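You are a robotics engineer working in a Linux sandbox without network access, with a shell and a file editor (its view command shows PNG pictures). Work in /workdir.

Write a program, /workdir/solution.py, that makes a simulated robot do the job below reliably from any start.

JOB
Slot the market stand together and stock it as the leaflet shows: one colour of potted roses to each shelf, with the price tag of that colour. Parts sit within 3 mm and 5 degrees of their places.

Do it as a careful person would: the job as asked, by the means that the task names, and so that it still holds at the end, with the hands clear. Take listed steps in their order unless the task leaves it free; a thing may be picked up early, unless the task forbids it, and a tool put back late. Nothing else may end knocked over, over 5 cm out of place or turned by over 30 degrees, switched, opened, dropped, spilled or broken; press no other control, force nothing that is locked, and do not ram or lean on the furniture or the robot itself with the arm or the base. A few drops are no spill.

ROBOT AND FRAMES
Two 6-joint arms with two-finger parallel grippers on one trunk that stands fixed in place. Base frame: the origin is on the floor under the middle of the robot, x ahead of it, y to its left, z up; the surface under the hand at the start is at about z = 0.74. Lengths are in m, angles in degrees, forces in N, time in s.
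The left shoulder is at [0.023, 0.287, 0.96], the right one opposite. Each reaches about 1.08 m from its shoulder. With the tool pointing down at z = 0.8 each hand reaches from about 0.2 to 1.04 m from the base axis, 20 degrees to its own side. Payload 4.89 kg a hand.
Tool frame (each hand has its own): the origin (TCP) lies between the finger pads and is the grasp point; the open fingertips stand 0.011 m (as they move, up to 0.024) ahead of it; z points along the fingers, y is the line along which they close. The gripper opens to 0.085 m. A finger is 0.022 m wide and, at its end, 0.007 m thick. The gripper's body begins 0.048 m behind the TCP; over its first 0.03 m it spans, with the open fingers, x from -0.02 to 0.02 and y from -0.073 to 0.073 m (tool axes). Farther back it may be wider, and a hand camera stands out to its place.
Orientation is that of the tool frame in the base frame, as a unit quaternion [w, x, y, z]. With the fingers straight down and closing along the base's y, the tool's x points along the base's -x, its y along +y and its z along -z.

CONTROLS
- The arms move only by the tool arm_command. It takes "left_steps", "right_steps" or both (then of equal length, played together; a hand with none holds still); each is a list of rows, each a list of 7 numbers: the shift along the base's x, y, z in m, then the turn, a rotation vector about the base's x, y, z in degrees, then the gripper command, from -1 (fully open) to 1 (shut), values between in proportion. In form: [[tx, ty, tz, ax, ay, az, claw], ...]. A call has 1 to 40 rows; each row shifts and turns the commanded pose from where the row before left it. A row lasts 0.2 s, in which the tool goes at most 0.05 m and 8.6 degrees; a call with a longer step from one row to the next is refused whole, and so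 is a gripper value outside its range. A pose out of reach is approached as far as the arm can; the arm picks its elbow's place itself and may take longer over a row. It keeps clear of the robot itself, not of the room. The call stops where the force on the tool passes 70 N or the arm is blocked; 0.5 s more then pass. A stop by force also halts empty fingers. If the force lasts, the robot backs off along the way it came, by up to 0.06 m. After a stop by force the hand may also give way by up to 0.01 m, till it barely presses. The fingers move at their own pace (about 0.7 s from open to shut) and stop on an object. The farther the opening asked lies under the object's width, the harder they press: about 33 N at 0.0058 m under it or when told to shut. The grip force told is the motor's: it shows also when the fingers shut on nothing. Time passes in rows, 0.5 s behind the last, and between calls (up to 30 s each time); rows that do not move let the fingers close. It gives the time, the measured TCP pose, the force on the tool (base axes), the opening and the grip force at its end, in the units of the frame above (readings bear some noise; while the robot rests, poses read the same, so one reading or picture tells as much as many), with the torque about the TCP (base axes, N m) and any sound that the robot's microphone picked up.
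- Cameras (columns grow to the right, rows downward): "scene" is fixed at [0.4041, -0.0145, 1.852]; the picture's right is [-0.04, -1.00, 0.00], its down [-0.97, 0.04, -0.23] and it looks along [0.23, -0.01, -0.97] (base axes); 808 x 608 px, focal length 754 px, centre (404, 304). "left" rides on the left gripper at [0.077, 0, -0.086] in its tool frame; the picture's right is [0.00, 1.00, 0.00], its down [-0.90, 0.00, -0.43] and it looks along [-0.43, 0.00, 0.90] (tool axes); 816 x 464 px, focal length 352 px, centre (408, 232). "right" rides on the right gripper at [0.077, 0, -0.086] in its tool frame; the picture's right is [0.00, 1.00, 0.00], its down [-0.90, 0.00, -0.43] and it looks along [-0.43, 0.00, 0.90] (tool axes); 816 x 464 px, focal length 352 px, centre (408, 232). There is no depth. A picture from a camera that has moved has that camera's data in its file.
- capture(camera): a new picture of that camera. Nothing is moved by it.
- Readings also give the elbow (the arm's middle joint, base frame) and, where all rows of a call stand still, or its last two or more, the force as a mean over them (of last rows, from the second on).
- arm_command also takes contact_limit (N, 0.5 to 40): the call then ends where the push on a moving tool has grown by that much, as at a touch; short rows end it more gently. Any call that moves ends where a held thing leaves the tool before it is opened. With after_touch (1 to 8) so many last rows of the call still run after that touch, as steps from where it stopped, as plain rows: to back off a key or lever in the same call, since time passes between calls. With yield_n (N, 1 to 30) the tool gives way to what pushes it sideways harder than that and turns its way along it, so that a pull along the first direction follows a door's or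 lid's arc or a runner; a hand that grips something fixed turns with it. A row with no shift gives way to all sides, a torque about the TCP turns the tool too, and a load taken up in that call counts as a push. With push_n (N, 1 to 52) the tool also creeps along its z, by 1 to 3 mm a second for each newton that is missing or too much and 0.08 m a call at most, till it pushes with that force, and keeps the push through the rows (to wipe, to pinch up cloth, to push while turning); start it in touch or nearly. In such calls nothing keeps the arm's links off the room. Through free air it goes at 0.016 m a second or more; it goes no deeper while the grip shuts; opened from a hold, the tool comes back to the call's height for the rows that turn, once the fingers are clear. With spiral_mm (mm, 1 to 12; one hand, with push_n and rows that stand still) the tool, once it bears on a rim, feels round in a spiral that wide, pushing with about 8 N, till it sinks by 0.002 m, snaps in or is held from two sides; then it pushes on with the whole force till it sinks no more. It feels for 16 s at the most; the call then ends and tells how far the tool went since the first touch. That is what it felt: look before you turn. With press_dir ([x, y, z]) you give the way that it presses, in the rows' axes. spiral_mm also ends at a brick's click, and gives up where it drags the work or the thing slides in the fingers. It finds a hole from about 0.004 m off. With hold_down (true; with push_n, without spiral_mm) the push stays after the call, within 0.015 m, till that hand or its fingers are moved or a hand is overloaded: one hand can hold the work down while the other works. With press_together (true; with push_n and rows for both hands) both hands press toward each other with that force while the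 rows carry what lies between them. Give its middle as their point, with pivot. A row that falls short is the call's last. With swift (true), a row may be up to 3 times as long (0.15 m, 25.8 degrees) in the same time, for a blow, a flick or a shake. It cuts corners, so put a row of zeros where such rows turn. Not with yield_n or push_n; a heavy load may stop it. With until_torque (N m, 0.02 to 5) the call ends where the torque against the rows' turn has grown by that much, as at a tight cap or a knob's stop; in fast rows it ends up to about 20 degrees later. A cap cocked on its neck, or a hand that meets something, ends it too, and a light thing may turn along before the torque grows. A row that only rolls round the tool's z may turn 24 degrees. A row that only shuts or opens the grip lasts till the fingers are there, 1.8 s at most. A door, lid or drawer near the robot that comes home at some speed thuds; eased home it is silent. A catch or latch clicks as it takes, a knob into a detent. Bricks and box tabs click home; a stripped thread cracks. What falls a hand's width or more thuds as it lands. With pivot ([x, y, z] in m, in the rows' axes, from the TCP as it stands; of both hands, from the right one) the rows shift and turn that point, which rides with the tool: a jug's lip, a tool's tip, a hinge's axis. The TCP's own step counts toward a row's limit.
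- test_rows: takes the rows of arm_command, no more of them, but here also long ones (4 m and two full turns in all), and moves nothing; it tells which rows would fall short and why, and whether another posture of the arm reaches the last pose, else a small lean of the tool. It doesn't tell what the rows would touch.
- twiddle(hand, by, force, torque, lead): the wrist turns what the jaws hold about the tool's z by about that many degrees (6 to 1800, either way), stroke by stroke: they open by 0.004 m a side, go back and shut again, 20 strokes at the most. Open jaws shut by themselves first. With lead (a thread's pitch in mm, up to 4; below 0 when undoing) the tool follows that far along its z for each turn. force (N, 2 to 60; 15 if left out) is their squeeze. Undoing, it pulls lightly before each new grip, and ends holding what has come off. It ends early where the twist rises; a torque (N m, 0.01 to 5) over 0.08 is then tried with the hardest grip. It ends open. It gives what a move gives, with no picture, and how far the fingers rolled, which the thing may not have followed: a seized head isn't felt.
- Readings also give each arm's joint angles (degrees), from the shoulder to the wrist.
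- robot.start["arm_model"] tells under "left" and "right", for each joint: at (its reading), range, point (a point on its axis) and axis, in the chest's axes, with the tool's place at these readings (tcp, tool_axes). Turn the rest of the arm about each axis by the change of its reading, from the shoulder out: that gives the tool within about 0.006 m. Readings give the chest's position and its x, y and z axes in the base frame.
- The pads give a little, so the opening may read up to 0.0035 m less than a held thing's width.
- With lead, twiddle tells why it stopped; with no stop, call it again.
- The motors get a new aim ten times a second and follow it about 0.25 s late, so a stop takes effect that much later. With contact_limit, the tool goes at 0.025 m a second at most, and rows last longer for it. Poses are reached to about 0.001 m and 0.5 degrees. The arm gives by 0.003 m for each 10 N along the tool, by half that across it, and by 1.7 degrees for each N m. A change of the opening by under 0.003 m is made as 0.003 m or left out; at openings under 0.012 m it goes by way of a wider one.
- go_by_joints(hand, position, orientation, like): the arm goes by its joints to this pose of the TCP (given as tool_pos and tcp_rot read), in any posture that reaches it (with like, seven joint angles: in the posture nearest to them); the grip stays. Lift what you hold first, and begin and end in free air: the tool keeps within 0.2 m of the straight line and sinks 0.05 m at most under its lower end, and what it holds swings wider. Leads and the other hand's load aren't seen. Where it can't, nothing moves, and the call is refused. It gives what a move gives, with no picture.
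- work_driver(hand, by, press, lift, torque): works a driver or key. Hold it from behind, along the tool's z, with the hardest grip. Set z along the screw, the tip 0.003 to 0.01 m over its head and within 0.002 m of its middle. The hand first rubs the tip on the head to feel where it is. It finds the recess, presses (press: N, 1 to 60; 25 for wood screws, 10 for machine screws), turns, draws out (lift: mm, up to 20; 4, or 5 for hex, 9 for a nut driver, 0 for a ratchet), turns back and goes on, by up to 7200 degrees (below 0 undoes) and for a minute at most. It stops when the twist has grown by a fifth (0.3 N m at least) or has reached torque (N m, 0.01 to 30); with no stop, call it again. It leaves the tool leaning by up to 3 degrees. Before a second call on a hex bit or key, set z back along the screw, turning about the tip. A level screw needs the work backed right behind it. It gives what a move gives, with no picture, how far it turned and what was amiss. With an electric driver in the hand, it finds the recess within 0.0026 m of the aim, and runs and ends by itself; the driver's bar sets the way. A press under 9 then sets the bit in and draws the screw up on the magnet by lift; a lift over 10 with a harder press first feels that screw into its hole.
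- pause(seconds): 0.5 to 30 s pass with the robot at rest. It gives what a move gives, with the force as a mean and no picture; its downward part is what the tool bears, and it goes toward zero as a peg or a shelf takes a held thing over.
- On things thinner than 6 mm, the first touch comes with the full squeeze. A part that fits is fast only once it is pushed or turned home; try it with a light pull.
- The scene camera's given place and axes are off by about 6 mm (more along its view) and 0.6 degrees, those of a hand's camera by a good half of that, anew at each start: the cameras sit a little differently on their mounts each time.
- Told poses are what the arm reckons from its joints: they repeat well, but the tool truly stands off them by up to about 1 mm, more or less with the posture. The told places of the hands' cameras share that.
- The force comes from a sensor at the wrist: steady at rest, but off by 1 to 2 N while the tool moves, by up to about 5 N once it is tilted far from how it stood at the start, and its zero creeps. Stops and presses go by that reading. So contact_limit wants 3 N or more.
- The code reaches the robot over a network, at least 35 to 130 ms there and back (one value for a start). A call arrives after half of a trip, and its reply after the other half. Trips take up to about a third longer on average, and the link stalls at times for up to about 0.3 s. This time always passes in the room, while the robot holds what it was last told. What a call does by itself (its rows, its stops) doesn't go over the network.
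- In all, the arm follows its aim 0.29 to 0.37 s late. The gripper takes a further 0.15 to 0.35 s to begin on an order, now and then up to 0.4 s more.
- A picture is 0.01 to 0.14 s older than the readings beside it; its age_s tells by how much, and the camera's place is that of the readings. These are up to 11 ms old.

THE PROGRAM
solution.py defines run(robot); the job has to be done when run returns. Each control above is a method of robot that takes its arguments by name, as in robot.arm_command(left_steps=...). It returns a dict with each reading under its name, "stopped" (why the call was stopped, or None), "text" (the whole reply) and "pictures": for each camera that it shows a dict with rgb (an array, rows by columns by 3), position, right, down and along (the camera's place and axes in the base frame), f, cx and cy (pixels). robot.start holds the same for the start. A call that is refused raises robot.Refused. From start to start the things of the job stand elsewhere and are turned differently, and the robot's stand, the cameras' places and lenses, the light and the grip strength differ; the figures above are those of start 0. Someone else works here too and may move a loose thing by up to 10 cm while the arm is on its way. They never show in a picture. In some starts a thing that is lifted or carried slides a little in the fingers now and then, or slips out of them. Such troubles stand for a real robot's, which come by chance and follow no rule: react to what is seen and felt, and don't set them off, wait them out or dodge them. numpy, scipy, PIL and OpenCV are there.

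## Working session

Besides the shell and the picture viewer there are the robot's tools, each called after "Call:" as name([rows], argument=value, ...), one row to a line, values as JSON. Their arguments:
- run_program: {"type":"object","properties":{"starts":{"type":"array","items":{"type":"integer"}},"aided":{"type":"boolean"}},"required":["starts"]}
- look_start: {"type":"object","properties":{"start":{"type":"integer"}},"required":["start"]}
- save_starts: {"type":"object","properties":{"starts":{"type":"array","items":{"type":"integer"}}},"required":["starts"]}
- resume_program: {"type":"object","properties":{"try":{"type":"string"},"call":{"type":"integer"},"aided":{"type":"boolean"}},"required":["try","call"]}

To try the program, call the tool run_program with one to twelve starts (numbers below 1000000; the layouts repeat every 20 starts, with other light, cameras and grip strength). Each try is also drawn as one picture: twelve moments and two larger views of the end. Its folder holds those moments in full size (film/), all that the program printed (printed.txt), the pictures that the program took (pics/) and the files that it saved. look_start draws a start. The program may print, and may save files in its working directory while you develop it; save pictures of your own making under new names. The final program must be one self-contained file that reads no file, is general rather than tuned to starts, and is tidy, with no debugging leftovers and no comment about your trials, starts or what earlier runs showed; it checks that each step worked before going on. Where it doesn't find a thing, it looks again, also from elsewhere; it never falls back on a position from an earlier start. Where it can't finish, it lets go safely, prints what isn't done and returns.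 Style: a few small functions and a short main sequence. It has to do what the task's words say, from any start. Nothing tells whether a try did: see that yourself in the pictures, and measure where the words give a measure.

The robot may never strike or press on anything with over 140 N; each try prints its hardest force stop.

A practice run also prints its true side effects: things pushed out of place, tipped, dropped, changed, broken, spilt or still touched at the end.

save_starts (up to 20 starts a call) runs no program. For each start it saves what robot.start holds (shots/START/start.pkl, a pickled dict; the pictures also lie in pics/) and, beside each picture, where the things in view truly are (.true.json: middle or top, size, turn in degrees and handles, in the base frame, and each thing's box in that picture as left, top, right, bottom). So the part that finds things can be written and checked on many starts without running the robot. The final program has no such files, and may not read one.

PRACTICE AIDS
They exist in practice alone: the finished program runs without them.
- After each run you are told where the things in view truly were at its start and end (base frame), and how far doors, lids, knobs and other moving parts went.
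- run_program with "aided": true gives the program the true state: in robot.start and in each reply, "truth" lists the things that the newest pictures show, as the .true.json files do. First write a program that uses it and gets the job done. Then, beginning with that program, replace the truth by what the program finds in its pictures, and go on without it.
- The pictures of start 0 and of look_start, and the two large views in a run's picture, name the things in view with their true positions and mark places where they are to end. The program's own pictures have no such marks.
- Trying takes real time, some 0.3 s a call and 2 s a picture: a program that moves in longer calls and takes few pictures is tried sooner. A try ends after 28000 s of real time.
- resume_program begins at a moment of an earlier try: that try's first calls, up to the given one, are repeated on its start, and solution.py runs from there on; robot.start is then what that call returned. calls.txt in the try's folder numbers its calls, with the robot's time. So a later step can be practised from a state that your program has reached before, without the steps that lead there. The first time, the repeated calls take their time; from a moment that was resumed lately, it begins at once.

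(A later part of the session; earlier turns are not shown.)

```bash
cd /workdir; cat src/20_vision.py src/30_hand.py
```

```text
# ---------------------------------------------------------------- the gripper's shape

CAMERA_MOUNT = shift(0.077, 0, -0.086) @ turn('y', -25.53) @ turn('z', 90)


def finger_reach(gap):
    """How far the fingertips stand ahead of the grasp point at this opening."""
    return np.sqrt(57.15 ** 2 - (gap / MM / 2 - 4.9) ** 2) * MM - 0.0328


def finger_boxes(gap):
    """Boxes round both fingers at this opening, in the tool's frame: (box, axis, low or high)."""
    tip, half = finger_reach(gap) / MM, gap / MM / 2
    one = np.array([[(-11, 11), (half, half + 7), (tip - 6, tip)],
                    [(-11, 11), (half, half + 13), (tip - 39, tip - 6)],
                    [(-15, 15), (half, half + 30), (tip - 59, tip - 39)],
                    [(-20, 20), (0.6 * half, min(half + 45, 73)), (-62, tip - 59)]])
    other = one.copy()
    other[:, 1] = -one[:, 1, ::-1]
    return np.vstack([one, other]) * MM


BODY_BOXES = np.array([[(-20, 20), (-73, 73), (-80, -48)], [(-42, 42), (-42, 42), (-190, -75)],
                       [(-56, 97), (-24, 24), (-120, -78)]]) * MM


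# ---------------------------------------------------------------- pictures

TINTS = {'red': lambda r, g, b: r - np.maximum(g, b),
         'yellow': lambda r, g, b: np.minimum(r, g) - b,
         'purple': lambda r, g, b: b - g}


class View:
    """A hand camera's picture. `lens` is that camera's mounting error, shared by all its pictures."""

    def __init__(self, picture, lens, gap):
        self.rgb = np.asarray(picture['rgb'], np.float32)
        self.told = shift(*picture['position'])
        axes = np.column_stack([picture['right'], picture['down'], picture['along']])
        self.told[:3, :3] = Rotation.from_matrix(axes).as_matrix()
        self.f, self.centre = picture['f'], np.array([picture['cx'], picture['cy']]) - 0.5
        self.lens, self.tool = lens, self.told @ inv(CAMERA_MOUNT)
        self.tones = {}
        self.free = np.zeros(self.rgb.shape[:2], np.uint8)
        self.free[2:-6, 2:-2] = 1
        for block in finger_boxes(gap) + (-0.7 * MM, 0.7 * MM):
            pixels = self.project(apply(self.tool, list(itertools.product(*block))))
            cv2.fillConvexPoly(self.free, cv2.convexHull(pixels.round().astype(np.int32)), 0)

    @property
    def pose(self):
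        return self.told @ nudge(self.lens)

    @property
    def eye(self):
        return self.pose[:3, 3]

    def tone(self, colour):
        """An image in which things of this colour are bright; about 0 to 1."""
        if colour not in self.tones:
            if colour in TINTS:
                rgb = cv2.GaussianBlur(self.rgb, (0, 0), 0.8)
                image = TINTS[colour](*rgb.transpose(2, 0, 1)) / (rgb.max(2) + 8)
            else:
                light = (self.rgb[..., 2 if colour == 'white' else 1:] / 255) ** 2.2
                image = cv2.GaussianBlur(light.mean(2), (0, 0), 0.7)
            self.tones[colour] = image
        return self.tones[colour]

    def project(self, points, pose=None):
        local = apply(inv(self.pose if pose is None else pose), points)
        return self.centre + self.f * local[..., :2] / np.maximum(local[..., 2:], 1e-3)

    def rays(self, pixels):
        flat = (np.asarray(pixels, float) - self.centre) / self.f
        return unit(np.concatenate([flat, np.ones_like(flat[..., :1])], -1) @ self.pose[:3, :3].T)

    def sample(self, colour, pixels):
        """The tone at these pixels; nan outside the picture and on the fingers."""
        grid = np.clip(pixels, -9, 9999).astype(np.float32).reshape(len(pixels), -1, 2)
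        values = cv2.remap(self.tone(colour), grid, None, cv2.INTER_LINEAR)
        values[cv2.remap(self.free, grid, None, cv2.INTER_NEAREST) == 0] = np.nan
        return values.reshape(pixels.shape[:-1])


def contrast(inside, outside, colour):
    return inside - outside if colour in TINTS else (inside - outside) / (inside + outside + 0.03)


# ---------------------------------------------------------------- fitting a shape's edges to pictures

def visible_edges(view, shape, T, colour, others):
    """The shape's edge points in sight, their normals in the picture and the sign of the contrast due there."""
    eye = apply(inv(T), view.eye)
    facing = np.einsum('nfk,nk->nf', shape.normals, unit(eye - shape.points)) > 0.02
    keep = facing.any(1) & ~(facing.all(1) & (shape.light[:, 0] == shape.light[:, 1]))
    keep[keep] = ~hidden([(shape, T), *others], view.eye, apply(T, shape.points[keep]))
    index = np.flatnonzero(keep)
    face = np.where(facing[index, 0], 0, 1)
    points = shape.points[index]
    pixels = view.project(apply(T, points))
    along = unit(view.project(apply(T, points + MM * shape.tangents[index])) - pixels)
    inward = view.project(apply(T, points + MM * shape.inwards[index, face])) - pixels
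    across = along[:, ::-1] * (1, -1)
    across *= np.where((across * inward).sum(1) < 0, -1, 1)[:, None]
    sign = np.where(shape.light[index, face], 1, -1)
    if colour not in TINTS:
        shaded = shape.normals[index, face] @ T[2, :3] < 0.7
        sign[shaded & (sign > 0) & ~facing[index].all(1)] = 0
    return points, pixels, across, sign


def match_edges(view, shape, T, colour, others, reach):
    """For each edge point in sight, the best edge within `reach` pixels across it, and that edge's strength."""
    points, pixels, across, sign = visible_edges(view, shape, T, colour, others)
    if not len(points):
        return points, pixels, across, np.zeros(0)
    steps = np.arange(-reach - 1, reach + 1.25, 0.5)
    lines = pixels[:, None, None] + steps[:, None, None] * across[:, None, None] \
        + np.array([-1.0, 0, 1])[:, None] * (across[:, ::-1] * (1, -1))[:, None, None]
    profile = view.sample(colour, lines).mean(2)
    seen = ~np.isnan(profile).any(1)
    points, pixels, across, sign, profile = (a[seen] for a in (points, pixels, across, sign, profile))
    slope = profile[:, 2:] - profile[:, :-2]
    if colour not in TINTS:
        slope /= 2 * profile.mean(1, keepdims=True) + 0.03
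    strength = np.where(sign[:, None] == 0, np.abs(slope), sign[:, None] * slope)
    steps = steps[1:-1]
    peak = (strength[:, 1:-1] >= strength[:, :-2]) & (strength[:, 1:-1] > strength[:, 2:])
    best = 1 + (peak * strength[:, 1:-1] * np.exp(-0.7 * (steps[1:-1] / reach) ** 2)).argmax(1)
    rows = np.arange(len(best))
    before, top, after = (strength[rows, best + k] for k in (-1, 0, 1))
    offset = steps[best] + 0.25 * np.clip((after - before) / np.maximum(2 * top - before - after, 1e-6), -1, 1)
    return points, pixels + offset[:, None] * across, across, np.where(peak[rows, best - 1], top, 0)


def solve(residuals, x, spread, weight, tolerance, rounds=3):
    """Robust least squares from x on; `spread` tells how far each unknown is expected to lie from zero."""
    x, free = x.copy(), np.flatnonzero(spread)
    for _ in range(rounds):
        r = residuals(x)
        J = np.column_stack([(residuals(x + 1e-4 * spread * np.eye(len(x))[k]) - r) / 1e-4 for k in free])
        w = weight / (1 + (r / tolerance) ** 2) ** 2
        step = np.linalg.solve(J.T @ (J * w[:, None]) + np.eye(len(free)), -J.T @ (w * r) - x[free] / spread[free])
        x[free] += step * spread[free]
    return x


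def fit(views, shape, guess, spread, colour='wood', others=(), reaches=(8, 5, 3, 2, 2), lens_spread=(0,) * 6):
    """Refine a shape's pose on its edges. Returns the pose and the share of its edges in sight that were found.

    `spread` gives the guess's doubt along and about the shape's own axes (mm, degrees). With `lens_spread`
    the camera's mounting error is refined as well.
    """
    spread = np.r_[spread, lens_spread] * np.tile([MM, MM, MM, 1, 1, 1], 2)
    x = np.r_[np.zeros(6), views[0].lens]
    for reach in reaches:
        found = [match_edges(view, shape, guess @ nudge(x[:6]), colour, others, reach) for view in views]
        strength = np.concatenate([f[3] for f in found])
        if len(strength) < 15:
            return guess, 0.0

        def residuals(x):
            T = guess @ nudge(x[:6])
            poses = [view.told @ nudge(x[6:]) if spread[6:].any() else view.pose for view in views]
            return np.concatenate([((view.project(apply(T, points), pose) - pixels) * across).sum(1)
                                   for view, pose, (points, pixels, across, _) in zip(views, poses, found)])

        x = solve(residuals, x, spread, np.clip(strength / 0.15, 0, 1) ** 2, 0.6 * reach)
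        views[0].lens[:] = x[6:]
    return guess @ nudge(x[:6]), float(np.mean((np.abs(residuals(x)) < 1.0) & (strength > 0.03)))


# ---------------------------------------------------------------- searching the table

def contrast_maps(views, colour, xs, ys, z, cell):
    """Over a level grid, the mean contrast across an edge for each of 16 ways that it may face."""
    grid = np.stack([*np.meshgrid(xs, ys, indexing='ij'), np.full((len(xs), len(ys)), z)], -1)
    total, count = np.zeros((2, 8) + grid.shape[:2], np.float32)
    for view in views:
        image = view.sample(colour, view.project(grid))
        for k in range(8):
            dx, dy = np.cos(k * np.pi / 8), np.sin(k * np.pi / 8)
            inside, outside = (cv2.warpAffine(image, np.array([[1, 0, -s * dy], [0, 1, -s * dx]]), image.shape[::-1])
                               for s in (1, -1))
            step = np.clip(contrast(inside, outside, colour) / 0.3, -1, 1)
            total[k] += np.nan_to_num(step)
            count[k] += ~np.isnan(step)
    mean = total / np.maximum(count, min(len(views), 2))
    return np.vstack([mean, -mean])


def search(views, shape, rest, area, colour='wood', count=6, cell=3 * MM):
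    """Likely poses, the best first, of a shape that rests as `rest` does with its origin over the area."""
    index, face = np.nonzero(shape.normals @ rest[2, :3] > 0.9)
    some = np.linspace(0, len(index) - 1, 100).astype(int)
    index, face = index[some], face[some]
    points = apply(rest, shape.points[index])
    lighter = shape.inwards[index, face] @ rest[:3, :3].T * np.where(shape.light[index, face], 1, -1)[:, None]
    radius = np.linalg.norm(points[:, :2], axis=1).max()
    pad = int(radius / cell) + 2
    xs, ys = (np.arange(low - pad * cell, high + pad * cell, cell) for low, high in area)
    levels, level = np.unique(np.round(points[:, 2] / 0.004), return_inverse=True)
    maps = [contrast_maps(views, colour, xs, ys, points[level == k, 2].mean(), cell) for k in range(len(levels))]
    n, m = len(xs) - 2 * pad, len(ys) - 2 * pad
    best, best_yaw = np.zeros((2, n, m), np.float32)
    for yaw in np.arange(0, 360, np.degrees(1.3 * cell / radius)):
        cells = pad + np.round(apply(turn('z', yaw), points)[:, :2] / cell).astype(int)
        ways = np.round((np.degrees(np.arctan2(lighter[:, 1], lighter[:, 0])) + yaw) / 22.5).astype(int) % 16
        score = np.zeros((n, m), np.float32)
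        for (i, j), k, way in zip(cells, level, ways):
            score += maps[k][way, i:i + n, j:j + m]
        best_yaw[score > best] = yaw
        best = np.maximum(best, score)
    poses = []
    for _ in range(count):
        i, j = np.unravel_index(best.argmax(), best.shape)
        poses.append(shift(xs[pad + i], ys[pad + j]) @ turn('z', best_yaw[i, j]) @ rest)
        cv2.circle(best, (int(j), int(i)), int(0.025 / cell), 0, -1)
    return poses


def patches(view, colour):
    """The patches of this colour that are wholly in sight: the ray to each, and its two half axes in radians."""
    mask = cv2.morphologyEx(((view.tone(colour) > 0.48) * view.free).astype(np.uint8), cv2.MORPH_CLOSE, np.ones((3, 3)))
    count, labels = cv2.connectedComponents(mask)
    rim = cv2.erode(view.free, np.ones((3, 3))) == 0
    found = []
    for k in set(range(1, count)) - set(labels[rim]):
        rays = view.rays(np.argwhere(labels == k)[:, ::-1])
        if len(rays) > 40:
            weights = (rays @ view.pose[:3, 2]) ** 3
            variances = np.linalg.eigvalsh(np.cov(rays.T, aweights=weights))
            found.append((unit(weights @ rays), 2 * np.sqrt(variances[:0:-1])))
    return found


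def meeting_point(eyes, rays):
    across = np.eye(3) - np.einsum('ni,nj->nij', rays, rays)
    return np.linalg.solve(across.sum(0), np.einsum('nij,nj->i', across, eyes))


def spots(views, colour, least, most):
    """Points over the table where several views see a patch whose half axes lie between these sizes (mm)."""
    sights = [(view.eye, *patch) for view in views for patch in patches(view, colour)]
    if len(sights) < 2:
        return []
    eyes, rays, sizes = map(np.array, zip(*sights))

    def witnesses(point):
        size = sizes * np.linalg.norm(point - eyes, axis=1, keepdims=True) / MM
        miss = np.linalg.norm(np.cross(point - eyes, rays), axis=1)
        return set(np.flatnonzero((miss < 3.5 * MM) & (size > least).all(1) & (size < most).all(1)))

    pairs = [list(pair) for pair in itertools.combinations(range(len(rays)), 2)]
    points = [meeting_point(eyes[pair], rays[pair]) for pair in pairs if rays[pair[0]] @ rays[pair[1]] < 0.99]
    groups = [witnesses(point) for point in points if TABLE - 0.005 < point[2] < TABLE + 0.2]
    found = []
    while groups and len(best := max(groups, key=len)) > 1:
        found.append(meeting_point(eyes[list(best)], rays[list(best)]))
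        groups = [group for group in groups if not group & best]
    return found


def table_end(view, side):
    """How far out to this side the view shows the table's wood."""
    xs, ys = np.arange(0.56, 0.9, 0.02), np.arange(-0.2, 1.0, 0.005)
    grid = np.stack(np.broadcast_arrays(xs, side * ys[:, None], TABLE), -1)
    tone = view.sample('yellow', view.project(grid))
    seen = (~np.isnan(tone)).sum(1) > 2
    profile = np.nanmedian(tone[seen], axis=1)
    return ys[seen][profile > 0.7 * np.percentile(profile, 85)].max()


# ---------------------------------------------------------------- arms

LINK_RADIUS = 0.07
STILL = np.zeros(6)


class Trouble(Exception):
    """A step that did not work."""


class Chain:
    """An arm's kinematics, for telling beforehand whether it reaches a pose and where its joints then are."""

    def __init__(self, model, start):
        chest = shift(*start['chest position'])
        chest[:3, :3] = np.transpose(start['chest axes'])
        used = [k for k, axis in enumerate(model['axis']) if any(axis)]
        self.home, self.limits = np.array(model['at'])[used], np.array(model['range'])[used]
        self.points = apply(chest, model['point'])[used]
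        self.axes = unit(np.array(model['axis'])[used] @ chest[:3, :3].T)
        self.tool = shift(*model['tcp'])
        self.tool[:3, :3] = Rotation.from_matrix(np.transpose(model['tool_axes'])).as_matrix()
        self.tool = chest @ self.tool

    def forward(self, angles):
        """The tool's pose at these joint angles, and the joints' places and axes."""
        T, points, axes = np.eye(4), [], []
        turns = Rotation.from_rotvec(self.axes * (angles - self.home)[:, None], degrees=True).as_matrix()
        for point, axis, R in zip(self.points, self.axes, turns):
            points.append(apply(T, point))
            axes.append(T[:3, :3] @ axis)
            joint = shift(*(point - R @ point))
            joint[:3, :3] = R
            T = T @ joint
        return T @ self.tool, np.array(points), np.array(axes)

    def solve(self, target):
        """Joint angles for a pose, in the arm's present posture; None if it is out of reach."""
        angles = self.home.copy()
        for _ in range(30):
            T, points, axes = self.forward(angles)
            error = np.r_[target[:3, 3] - T[:3, 3], Rotation.from_matrix(target[:3, :3] @ T[:3, :3].T).as_rotvec()]
            if np.abs(error).max() < 2e-4:
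                angles[-1] = (angles[-1] + 180) % 360 - 180
                return angles
            J = np.hstack([np.cross(axes, T[:3, 3] - points), axes]).T
            step = np.degrees(J.T @ np.linalg.solve(J @ J.T + 1e-4 * np.eye(6), error))
            angles += step * min(1, 30 / max(np.abs(step[:-1]).max(), 1))
        return None


class Hand:
    """One arm with its gripper and camera.

    `aim` is the commanded pose, which the arm follows in coarse steps. `load` is the kind of thing in the fingers,
    `held` its pose in the tool's frame and `origin` the pose that it was taken from.
    """

    def __init__(self, robot, name):
        self.robot, self.name, self.side = robot, name, 1 if name == 'left' else -1
        self.chain = Chain(robot.start['arm_model'][name], robot.start)
        self.lens, self.claw = np.zeros(6), -1.0
        self.load = self.held = self.origin = None
        self.bound = (self.side * self.chain.points[:, 1]).max() + LINK_RADIUS
        self._read(robot.start)
        self.aim = self.pose

    def _read(self, reply):
        w, x, y, z = reply[self.name + '_tcp_rot']
        self.pose = shift(*reply[self.name + '_tool_pos'])
        self.pose[:3, :3] = Rotation.from_quat([x, y, z, w]).as_matrix()
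        self.force = np.array(reply[self.name + '_ft_force'])
        self.gap = reply[self.name + '_finger_gap']
        self.reply = reply

    def ease(self, *targets):
        """The least room, in degrees, that the joints have left at these poses.

        It is negative where a pose is out of reach or takes the arm past the table's end, where a wall may stand.
        """
        room = 90.0
        for target in targets:
            angles = self.chain.solve(target)
            if angles is None or (self.side * self.chain.forward(angles)[1][2:, 1]).max() + LINK_RADIUS > self.bound:
                return -1.0
            limits = self.chain.limits
            room = min(room, angles[4] - 15, 165 - angles[4], *(angles - limits[:, 0]), *(limits[:, 1] - angles))
        return room

    def path(self, *poses, pace=0.045):
        """The poses, row by row, on straight lines through these; the wrist turns the way that its range allows."""
        rows = []
        for a, b in zip(poses, poses[1:]):
            stops = [a, b]
            if np.linalg.norm(step_to(a, b)[3:]) > 60:
                ends = [self.chain.solve(a), self.chain.solve(b)]
                if ends[0] is not None and ends[1] is not None:
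                    stops.insert(1, self.chain.forward(np.mean(ends, 0))[0])
                    stops[1][:3, 3] = (a[:3, 3] + b[:3, 3]) / 2
            for start, end in zip(stops, stops[1:]):
                leg = step_to(start, end)
                count = int(np.ceil(max(np.linalg.norm(leg[:3]) / pace, np.linalg.norm(leg[3:]) / 8.4) - 1e-6))
                rows += [stepped(start, leg * (k + 1) / count) for k in range(count)]
        return rows

    def send(self, steps, **options):
        """Play rows of shifts and turns with the present grip. Returns why the call was stopped, if it was."""
        for k in range(0, len(steps), 40):
            rows = [[*map(float, step), self.claw] for step in steps[k:k + 40]]
            self._read(self.robot.arm_command(**{self.name + '_steps': rows}, **options))
            for step in steps[k:k + 40]:
                self.aim = stepped(self.aim, step)
            lag = step_to(self.aim, self.pose)
            astray = self.reply['stopped'] or np.linalg.norm(lag[:3]) > 5 * MM
            self.aim = self.pose if astray else stepped(self.aim, lag * (0.15 if len(steps) > 4 and not options else 0))
            if self.reply['stopped']:
                return self.reply['stopped']
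        return None

    def go(self, *targets, pace=0.045, rest=1, **options):
        """Move through the poses, `pace` metres a row at most, and stand for `rest` rows."""
        poses = [self.aim] + self.path(self.aim, *targets, pace=pace)
        return self.send([step_to(a, b) for a, b in zip(poses, poses[1:])] + [STILL] * rest, **options)

    def grip(self, gap, wait=True):
        """Set the opening, now or with the next move."""
        claw = float(np.clip(1 - 2 * gap / 0.085, -1, 1))
        changed, self.claw = claw != self.claw, claw
        if changed and wait:
            self.send([STILL])

    def holds(self, kind):
        return -kind.squeeze / 2 < self.gap - kind.width < 2.5 * MM

    def release(self):
        """Let go and draw the fingers back."""
        self.grip(self.load.opening)
        self.load = None
        self.go(self.aim @ shift(z=-0.035), pace=0.012, rest=0)

    def look(self):
        return View(self.robot.capture(camera=self.name)['pictures'][self.name], self.lens, self.gap)


def viewpoint(point, distance, yaw=0.0, lean=0.0):
    """The tool pose whose camera looks at a point from this distance; `lean` tips the view toward the horizon."""
    tool = turn('z', yaw) @ turn('y', -lean) @ DOWN
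    camera = tool @ CAMERA_MOUNT
    return shift(*(np.asarray(point) - distance * camera[:3, 2] - camera[:3, 3])) @ tool
```

```bash
cd /workdir; cat src/40_kinds.py src/50_room.py
```

```text
# ---------------------------------------------------------------- the kinds of things, and how each is seen

AREA = (0.40, 1.05), (-0.80, 0.70)
FIRM, SLID = (0.6, 0.5, 0.2, 0.3, 0.1, 0.7), (4, 0.5, 4, 0.5, 4, 0.7)


def grasps(points, spins, tilts, width):
    """Tool poses in a thing's frame, each with its cost. Points and spins are listed from the best on.

    At spin 0 the fingers close along the thing's y. A point is where their tips go: away from the camera, and up (mm).
    """
    return [(0.3 * i + 0.3 * j + abs(tilt) / 25,
             turn('z', spin) @ shift(x * MM, 0, z * MM) @ turn('y', tilt) @ DOWN @ shift(z=-finger_reach(width)))
            for (i, (x, z)), (j, spin), tilt in itertools.product(enumerate(points), enumerate(spins), tilts)]


class Board:
    """A flat part of the kit, known by its edges.

    It is `width` thick between the fingers, goes `depth` into its seat, and drops in by itself from `slack` over it.
    """

    colour, twins, squeeze = 'wood', [np.eye(4)], 6 * MM

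    def __init__(self, name, shape, rest, width=0, opening=0, depth=0, slack=0, holds=((), (), ())):
        self.name, self.shape, self.rest = name, shape, rest
        self.width, self.opening, self.depth, self.slack = np.array([width, opening, depth, slack]) * MM
        self.grasps = grasps(*holds, self.width)

    def guesses(self, views):
        return search(views, self.shape, shift(z=self.rest), AREA, self.colour, count=8)

    def find(self, views, others):
        """The poses of all things of this kind that the views show, the surest first."""
        fits = [fit(views, self.shape, T, (5, 5, 1, 0, 0, 3), self.colour, others) for T in self.guesses(views)]
        found = []
        for T, share in sorted(fits, key=lambda pair: -pair[1]):
            if share > 0.55 and all(np.linalg.norm(T[:3, 3] - other[:3, 3]) > 0.03 for other in found):
                found.append(at_height(T, self.rest))
        return found

    def confirm(self, view, guess, others):
        """The thing's pose, if the view shows it about where it was; else None."""
        T, share = fit([view], self.shape, guess, (2, 2, 0.5, 0, 0, 1), self.colour, others)
        return at_height(T, guess[2, 3]) if share > 0.5 else None

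    def near(self, view, guess, others):
        """The thing's pose, if the view shows it near the guess, leaning or not; else None."""
        T, share = fit([view], self.shape, guess, (1, 1, 2, 1, 1, 1), self.colour, others)
        return T if share > 0.45 else None

    def in_hand(self, view, held):
        """The thing's pose in the tool's frame, which is about `held`; None if it is not seen there."""
        shape = Group([(self.shape, held)])
        T, share = fit([view], shape, view.tool, FIRM, self.colour, reaches=(8, 5, 3, 2))
        T = at_height(T, view.tool[2, 3])
        slid, slid_share = fit([view], shape, view.tool, SLID, self.colour, reaches=(16, 12, 8, 5, 3, 2))
        if slid_share > share + 0.12:
            T, share = slid, slid_share
        return inv(view.tool) @ T @ held if share > 0.4 else None


class Sign(Board):
    """The sign. It reads the same from both sides, and only its short ends tell its place along its length."""

    twins = [np.eye(4), turn('z', 180)]

    def guesses(self, views):
        return [T @ shift(x * MM) for T in super().guesses(views)[:5] for x in (0, -14, 14)]


class Tag(Board):
    """A price tag, with its price toward the robot. It is taken by its ends, as the sign leaves no room behind it."""

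    squeeze = 3 * MM

    def __init__(self, colour):
        super().__init__(colour + ' tag', TAG, TRAY, 36, 42, 10, 3, ([(0, 22.5)], (90, -90), (0, -15, 15)))
        self.colour = colour

    def guesses(self, views):
        return [T if T[0, 1] > 0 else T @ turn('z', 180) for T in super().guesses(views)[:4]]


class Rose:
    """A potted rose, known by its coloured head and white pot. It is taken gently by the pot's collar."""

    shape, width, opening, squeeze, depth, slack = ROSE, 32 * MM, 42 * MM, 3 * MM, 18 * MM, 6 * MM
    slanted = grasps([(3, 16)], (0,), (-40,), width) + grasps([(-3, 16)], (180,), (50,), width)
    across = grasps([(8, 25)], (0,), (-90,), width) + grasps([(-8, 25)], (180,), (90,), width)
    grasps = grasps([(0, 19.5)], (90, -90, 50, 130), (0,), width)
    twins = [turn('z', yaw) for yaw in range(0, 360, 15)]

    def __init__(self, colour):
        self.name, self.colour = colour + ' rose', colour

    def find(self, views, others):
        return [self._pose(views, head) for head in spots(views, self.colour, (11.5, 10), (18.5, 17.5))]

    def _pose(self, views, head):
        """The pose of the rose with its head at this point: standing, or lying with its pot to some side."""
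        angles = np.radians(np.arange(0, 360, 4))
        ways = np.c_[np.cos(angles), np.sin(angles), 0 * angles]
        rings = [view.sample('white', view.project(head + 0.029 * ways)) for view in views
                 if unit(view.eye - head)[2] > 0.75]
        rings = [ring / np.median(ring) for ring in rings if not np.isnan(ring).any()]
        if head[2] < TABLE + 0.045 and rings:
            pot = np.maximum(np.quantile(rings, 0.25, axis=0) - 1.3, 0)
            if head[2] < TABLE + 0.026 or (pot > 0).sum() > 6:
                x, y, _ = -pot ** 0.5 @ ways
                head = np.r_[head[:2], (TABLE if head[2] < TABLE + 0.026 else TRAY) + self.width / 2]
                return shift(*head) @ turn('z', np.degrees(np.arctan2(y, x))) @ turn('y', 90) @ shift(z=-ROSE_HEAD)
        base = head[2] - ROSE_HEAD
        return shift(*head[:2], TABLE if base < TABLE + 0.009 else TRAY if base < TRAY + 0.007 else base)

    def confirm(self, view, guess, others):
        """The guess, shifted level to where the view shows a head; None if none is near."""
        head = apply(guess, (0, 0, ROSE_HEAD))
        shifts = [view.eye + ray * (head - view.eye)[2] / ray[2] - head for ray, size in patches(view, self.colour)
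                  if 9 * MM < size[1] * np.linalg.norm(head - view.eye) < 18 * MM]
        best = min(shifts, key=np.linalg.norm, default=None)
        return None if best is None or np.linalg.norm(best) > 5 * MM else shift(*best) @ guess

    near = confirm

    def in_hand(self, view, held):
        return held


FOOT_BOARD = Board('foot', FOOT, TRAY)
SIDE_BOARD = Board('side', SIDE, TRAY, 6, 20, 12, 2.5, ([(29, 80)], (90,), (0, -15, 15, -30)))
SHELF_BOARD = Board('shelf', SHELF, TRAY + 0.012, 45, 58, 8, 1.8,
                    ([(0, -3), (-40, -3), (40, -3)], (0, 180), (0, -15, 15, -30, 30)))
SIGN_BOARD = Sign('sign', SIGN, TRAY, 6, 20, 24, 2.5,
                  ([(-48, 28)], (0, 180), (0, -15, 15, -30, 30)))
COLOURS = 'yellow', 'red', 'purple'
ROSES = {colour: Rose(colour) for colour in COLOURS}
TAGS = {colour: Tag(colour) for colour in COLOURS}

# The leaflet's steps in their order: each thing, and its place in the frame of the foot.
SHELVES = [shift(0, y * MM, z * MM) for y, z in zip(STEP_Y, STEP_Z)]
FRAME = [(SIDE_BOARD, shift(x * MM)) for x in (-SIDE_X, SIDE_X)] + [(SHELF_BOARD, T) for T in SHELVES] \
    + [(SIGN_BOARD, shift(0, POST_Y * MM, (POST_Z - 24) * MM))]
STOCK = [step for colour, shelf in zip(COLOURS[::-1], SHELVES[::-1])
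         for step in [(ROSES[colour], shelf @ shift(x * MM, 0, -12 * MM)) for x in HOLE_X]
         + [(TAGS[colour], shelf @ shift(TAG_X * MM, 0, 6 * MM))]]


# ---------------------------------------------------------------- the table as a whole

STATIONS = (0.56, 0.24), (0.72, 0.36), (0.54, 0.42), (0.77, 0.20), (0.74, 0.52), (0.60, 0.55), (0.66, 0.05)
CIRCLING = (0, 0, 0.32), (-45, 15, 0.27), (-100, 0, 0.27), (0, 25, 0.30), (55, 5, 0.27)
LENS_SPREAD = (3.5, 3.5, 7, 0.4, 0.4, 0.4)


def gripper_boxes(gap):
    return np.vstack([finger_boxes(gap), BODY_BOXES])


def clearance(boxes, poses, cloud):
    """The least distance from the points to boxes that ride with the tool through these poses."""
    least = 0.1
    for T in poses:
        local = apply(inv(T), cloud[np.linalg.norm(cloud - T[:3, 3], axis=1) < 0.25])[:, None]
        outside = np.maximum(np.maximum(boxes[..., 0] - local, local - boxes[..., 1]), 0)
        lowest = T[2, 3] + (boxes * T[2, :3, None]).min(2).sum(1)
        ground = np.where(boxes[:, 2, 1] > 0, TABLE, TRAY)
        least = min(least, np.linalg.norm(outside, axis=2).min(initial=1), *(lowest - ground))
    return least


class Room:
    """What is known of the table, and the ways to learn more and to move over it."""

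    def __init__(self, robot):
        self.left, self.right = self.hands = Hand(robot, 'left'), Hand(robot, 'right')
        self.stand = None
        self.built = [(FOOT_BOARD, np.eye(4))]
        self.loose = {}

    def frame(self):
        """The stand's wooden parts so far, as one shape."""
        return Group([(kind.shape, T) for kind, T in self.built if kind.colour == 'wood'])

    def things(self, but=()):
        """Every known thing's shape and pose."""
        return [(kind.shape, self.stand @ T) for kind, T in self.built if self.stand is not None] \
            + [(kind.shape, T) for kind, poses in self.loose.items() for T in poses
               if not any(T is other for other in but)]

    def cloud(self, but=()):
        return np.vstack([np.zeros((0, 3))] + [apply(T, shape.points) for shape, T in self.things(but)])

    def park(self, hand):
        spot = shift(0.42, hand.side * 0.35, 1.1) @ DOWN
        if np.linalg.norm(step_to(hand.aim, spot)[:3]) > 0.02:
            self._cross(hand, spot)

    def travel(self, hand, target):
        """Take a hand to a pose, over everything on the way, with the other one parked."""
        self.park(self.left if hand is self.right else self.right)
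        self._cross(hand, target)

    def _cross(self, hand, target):
        boxes, cloud = gripper_boxes(hand.gap), self.cloud()
        if hand.load:
            load = apply(hand.held, hand.load.shape.points)
            boxes = np.vstack([boxes, [np.c_[load.min(0), load.max(0)]]])
        hang = -min((boxes * T[2, :3, None]).min(2).sum(1).min() for T in (hand.aim, target))
        for height in TRAY + hang + np.arange(0.07, 0.24, 0.015):
            ends = [raised(T, max(height - T[2, 3], 0)) for T in (hand.aim, target)]
            if len(cloud) and clearance(boxes, [ends[0]] + hand.path(*ends, pace=0.025), cloud) > 0.015:
                break
        stopped = hand.go(*ends, target)
        if hand.load and not hand.holds(hand.load):
            hand.load = None
            raise Trouble('it slipped out of the fingers')
        if stopped:
            raise Trouble(f'the {hand.name} arm {stopped}')

    def look_from(self, hand, target):
        self.travel(hand, target)
        return hand.look()

    def overview(self, hand, stations):
        """Views of the hand's side of the table from high up; they also show where the table ends."""
        views = []
        for x, y in stations:
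            target = shift(x, hand.side * y, 1.08) @ turn('y', 10) @ DOWN
            if hand.ease(target) > 5:
                views.append(self.look_from(hand, target))
                hand.bound = max(hand.bound, table_end(views[-1], hand.side) + 0.02)
        return views

    def lacks(self, kind):
        """Whether fewer things of this kind are known than the leaflet has."""
        known = len(self.loose.get(kind, ())) + sum(other is kind for other, _ in self.built)
        return known < sum(other is kind for other, _ in FRAME + STOCK)

    def take_stock(self, views, kinds):
        """Note where the views show loose things of these kinds."""
        for kind in kinds:
            self.loose[kind] = []
            seated = [(self.stand @ T)[:3, 3] for other, T in self.built if other is kind]
            for T in kind.find(views, self.things()):
                if self.lacks(kind) and all(np.linalg.norm(T[:3, 3] - point) > 0.015 for point in seated):
                    self.loose[kind].append(T)

    def survey(self, kinds, views=()):
        """Look over the table from more and more places until the things of these kinds are all found."""
        views = list(views)
        hands = self.hands if kinds[0] in (SHELF_BOARD, SIGN_BOARD) else self.hands[::-1]
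        for hand, stations in [(None, ())] + list(itertools.product(hands, (STATIONS[:4], STATIONS[4:]))):
            views += self.overview(hand, stations)
            if views:
                self.take_stock(views, dict.fromkeys([*ROSES.values(), *kinds]))
                if not any(self.lacks(kind) for kind in kinds):
                    return

    def find_foot(self, hand, views):
        """Find the foot. It looks the same both ways round, so its front is the side toward the right arm."""
        for station in STATIONS[::-1]:
            for T in FOOT_BOARD.find(views[-1:], ()):
                toward = self.right.chain.points[0] - T[:3, 3]
                return T if T[:3, 1] @ toward < 0 else T @ turn('z', 180)
            views += self.overview(hand, [station])
        raise Trouble('the foot is not to be seen')

    def calibrate(self, hand):
        """Find the foot, and learn the camera's mounting error by looking at it from all round."""
        views = self.overview(hand, [STATIONS[0], STATIONS[1], STATIONS[3]])
        for _ in range(3):
            foot, circle = self.find_foot(hand, views), []
            for yaw, lean, distance in CIRCLING:
                targets = [viewpoint(apply(foot, (0, 0, 0)) + 0.03 * turn('z', hand.side * yaw)[:3, 0], distance,
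                                     hand.side * yaw, lean + more) for more in (0, 10, 20)]
                circle += [self.look_from(hand, T) for T in [T for T in targets if hand.ease(T) > 10][:1]]
            foot, _ = fit(circle, FOOT, foot, (10, 10, 3, 0, 0, 2), reaches=(14, 10, 6, 3, 2), lens_spread=LENS_SPREAD)
            foot, share = fit(circle + views[-1:], FOOT, foot, (5, 5, 3, 0, 0, 1), reaches=(4, 3, 2), lens_spread=LENS_SPREAD)
            if share > 0.75:
                self.stand = at_height(foot, TRAY)
                return views + circle
            hand.lens[:] = 0
            views = self.overview(hand, STATIONS[3:4])
        raise Trouble(f'the {hand.name} camera gives no clear view of the foot')

    def sight_stand(self, view, *others):
        """Correct the stand's pose from a view."""
        stock = [(kind.shape, self.stand @ T) for kind, T in self.built if kind.colour != 'wood']
        T, share = fit([view], self.frame(), self.stand, (3, 3, 1, 0.2, 0.2, 1), others=[*stock, *others])
        if share < 0.5:
            raise Trouble('the stand is not where it was')
        self.stand = at_height(T, TRAY)
        return T
```

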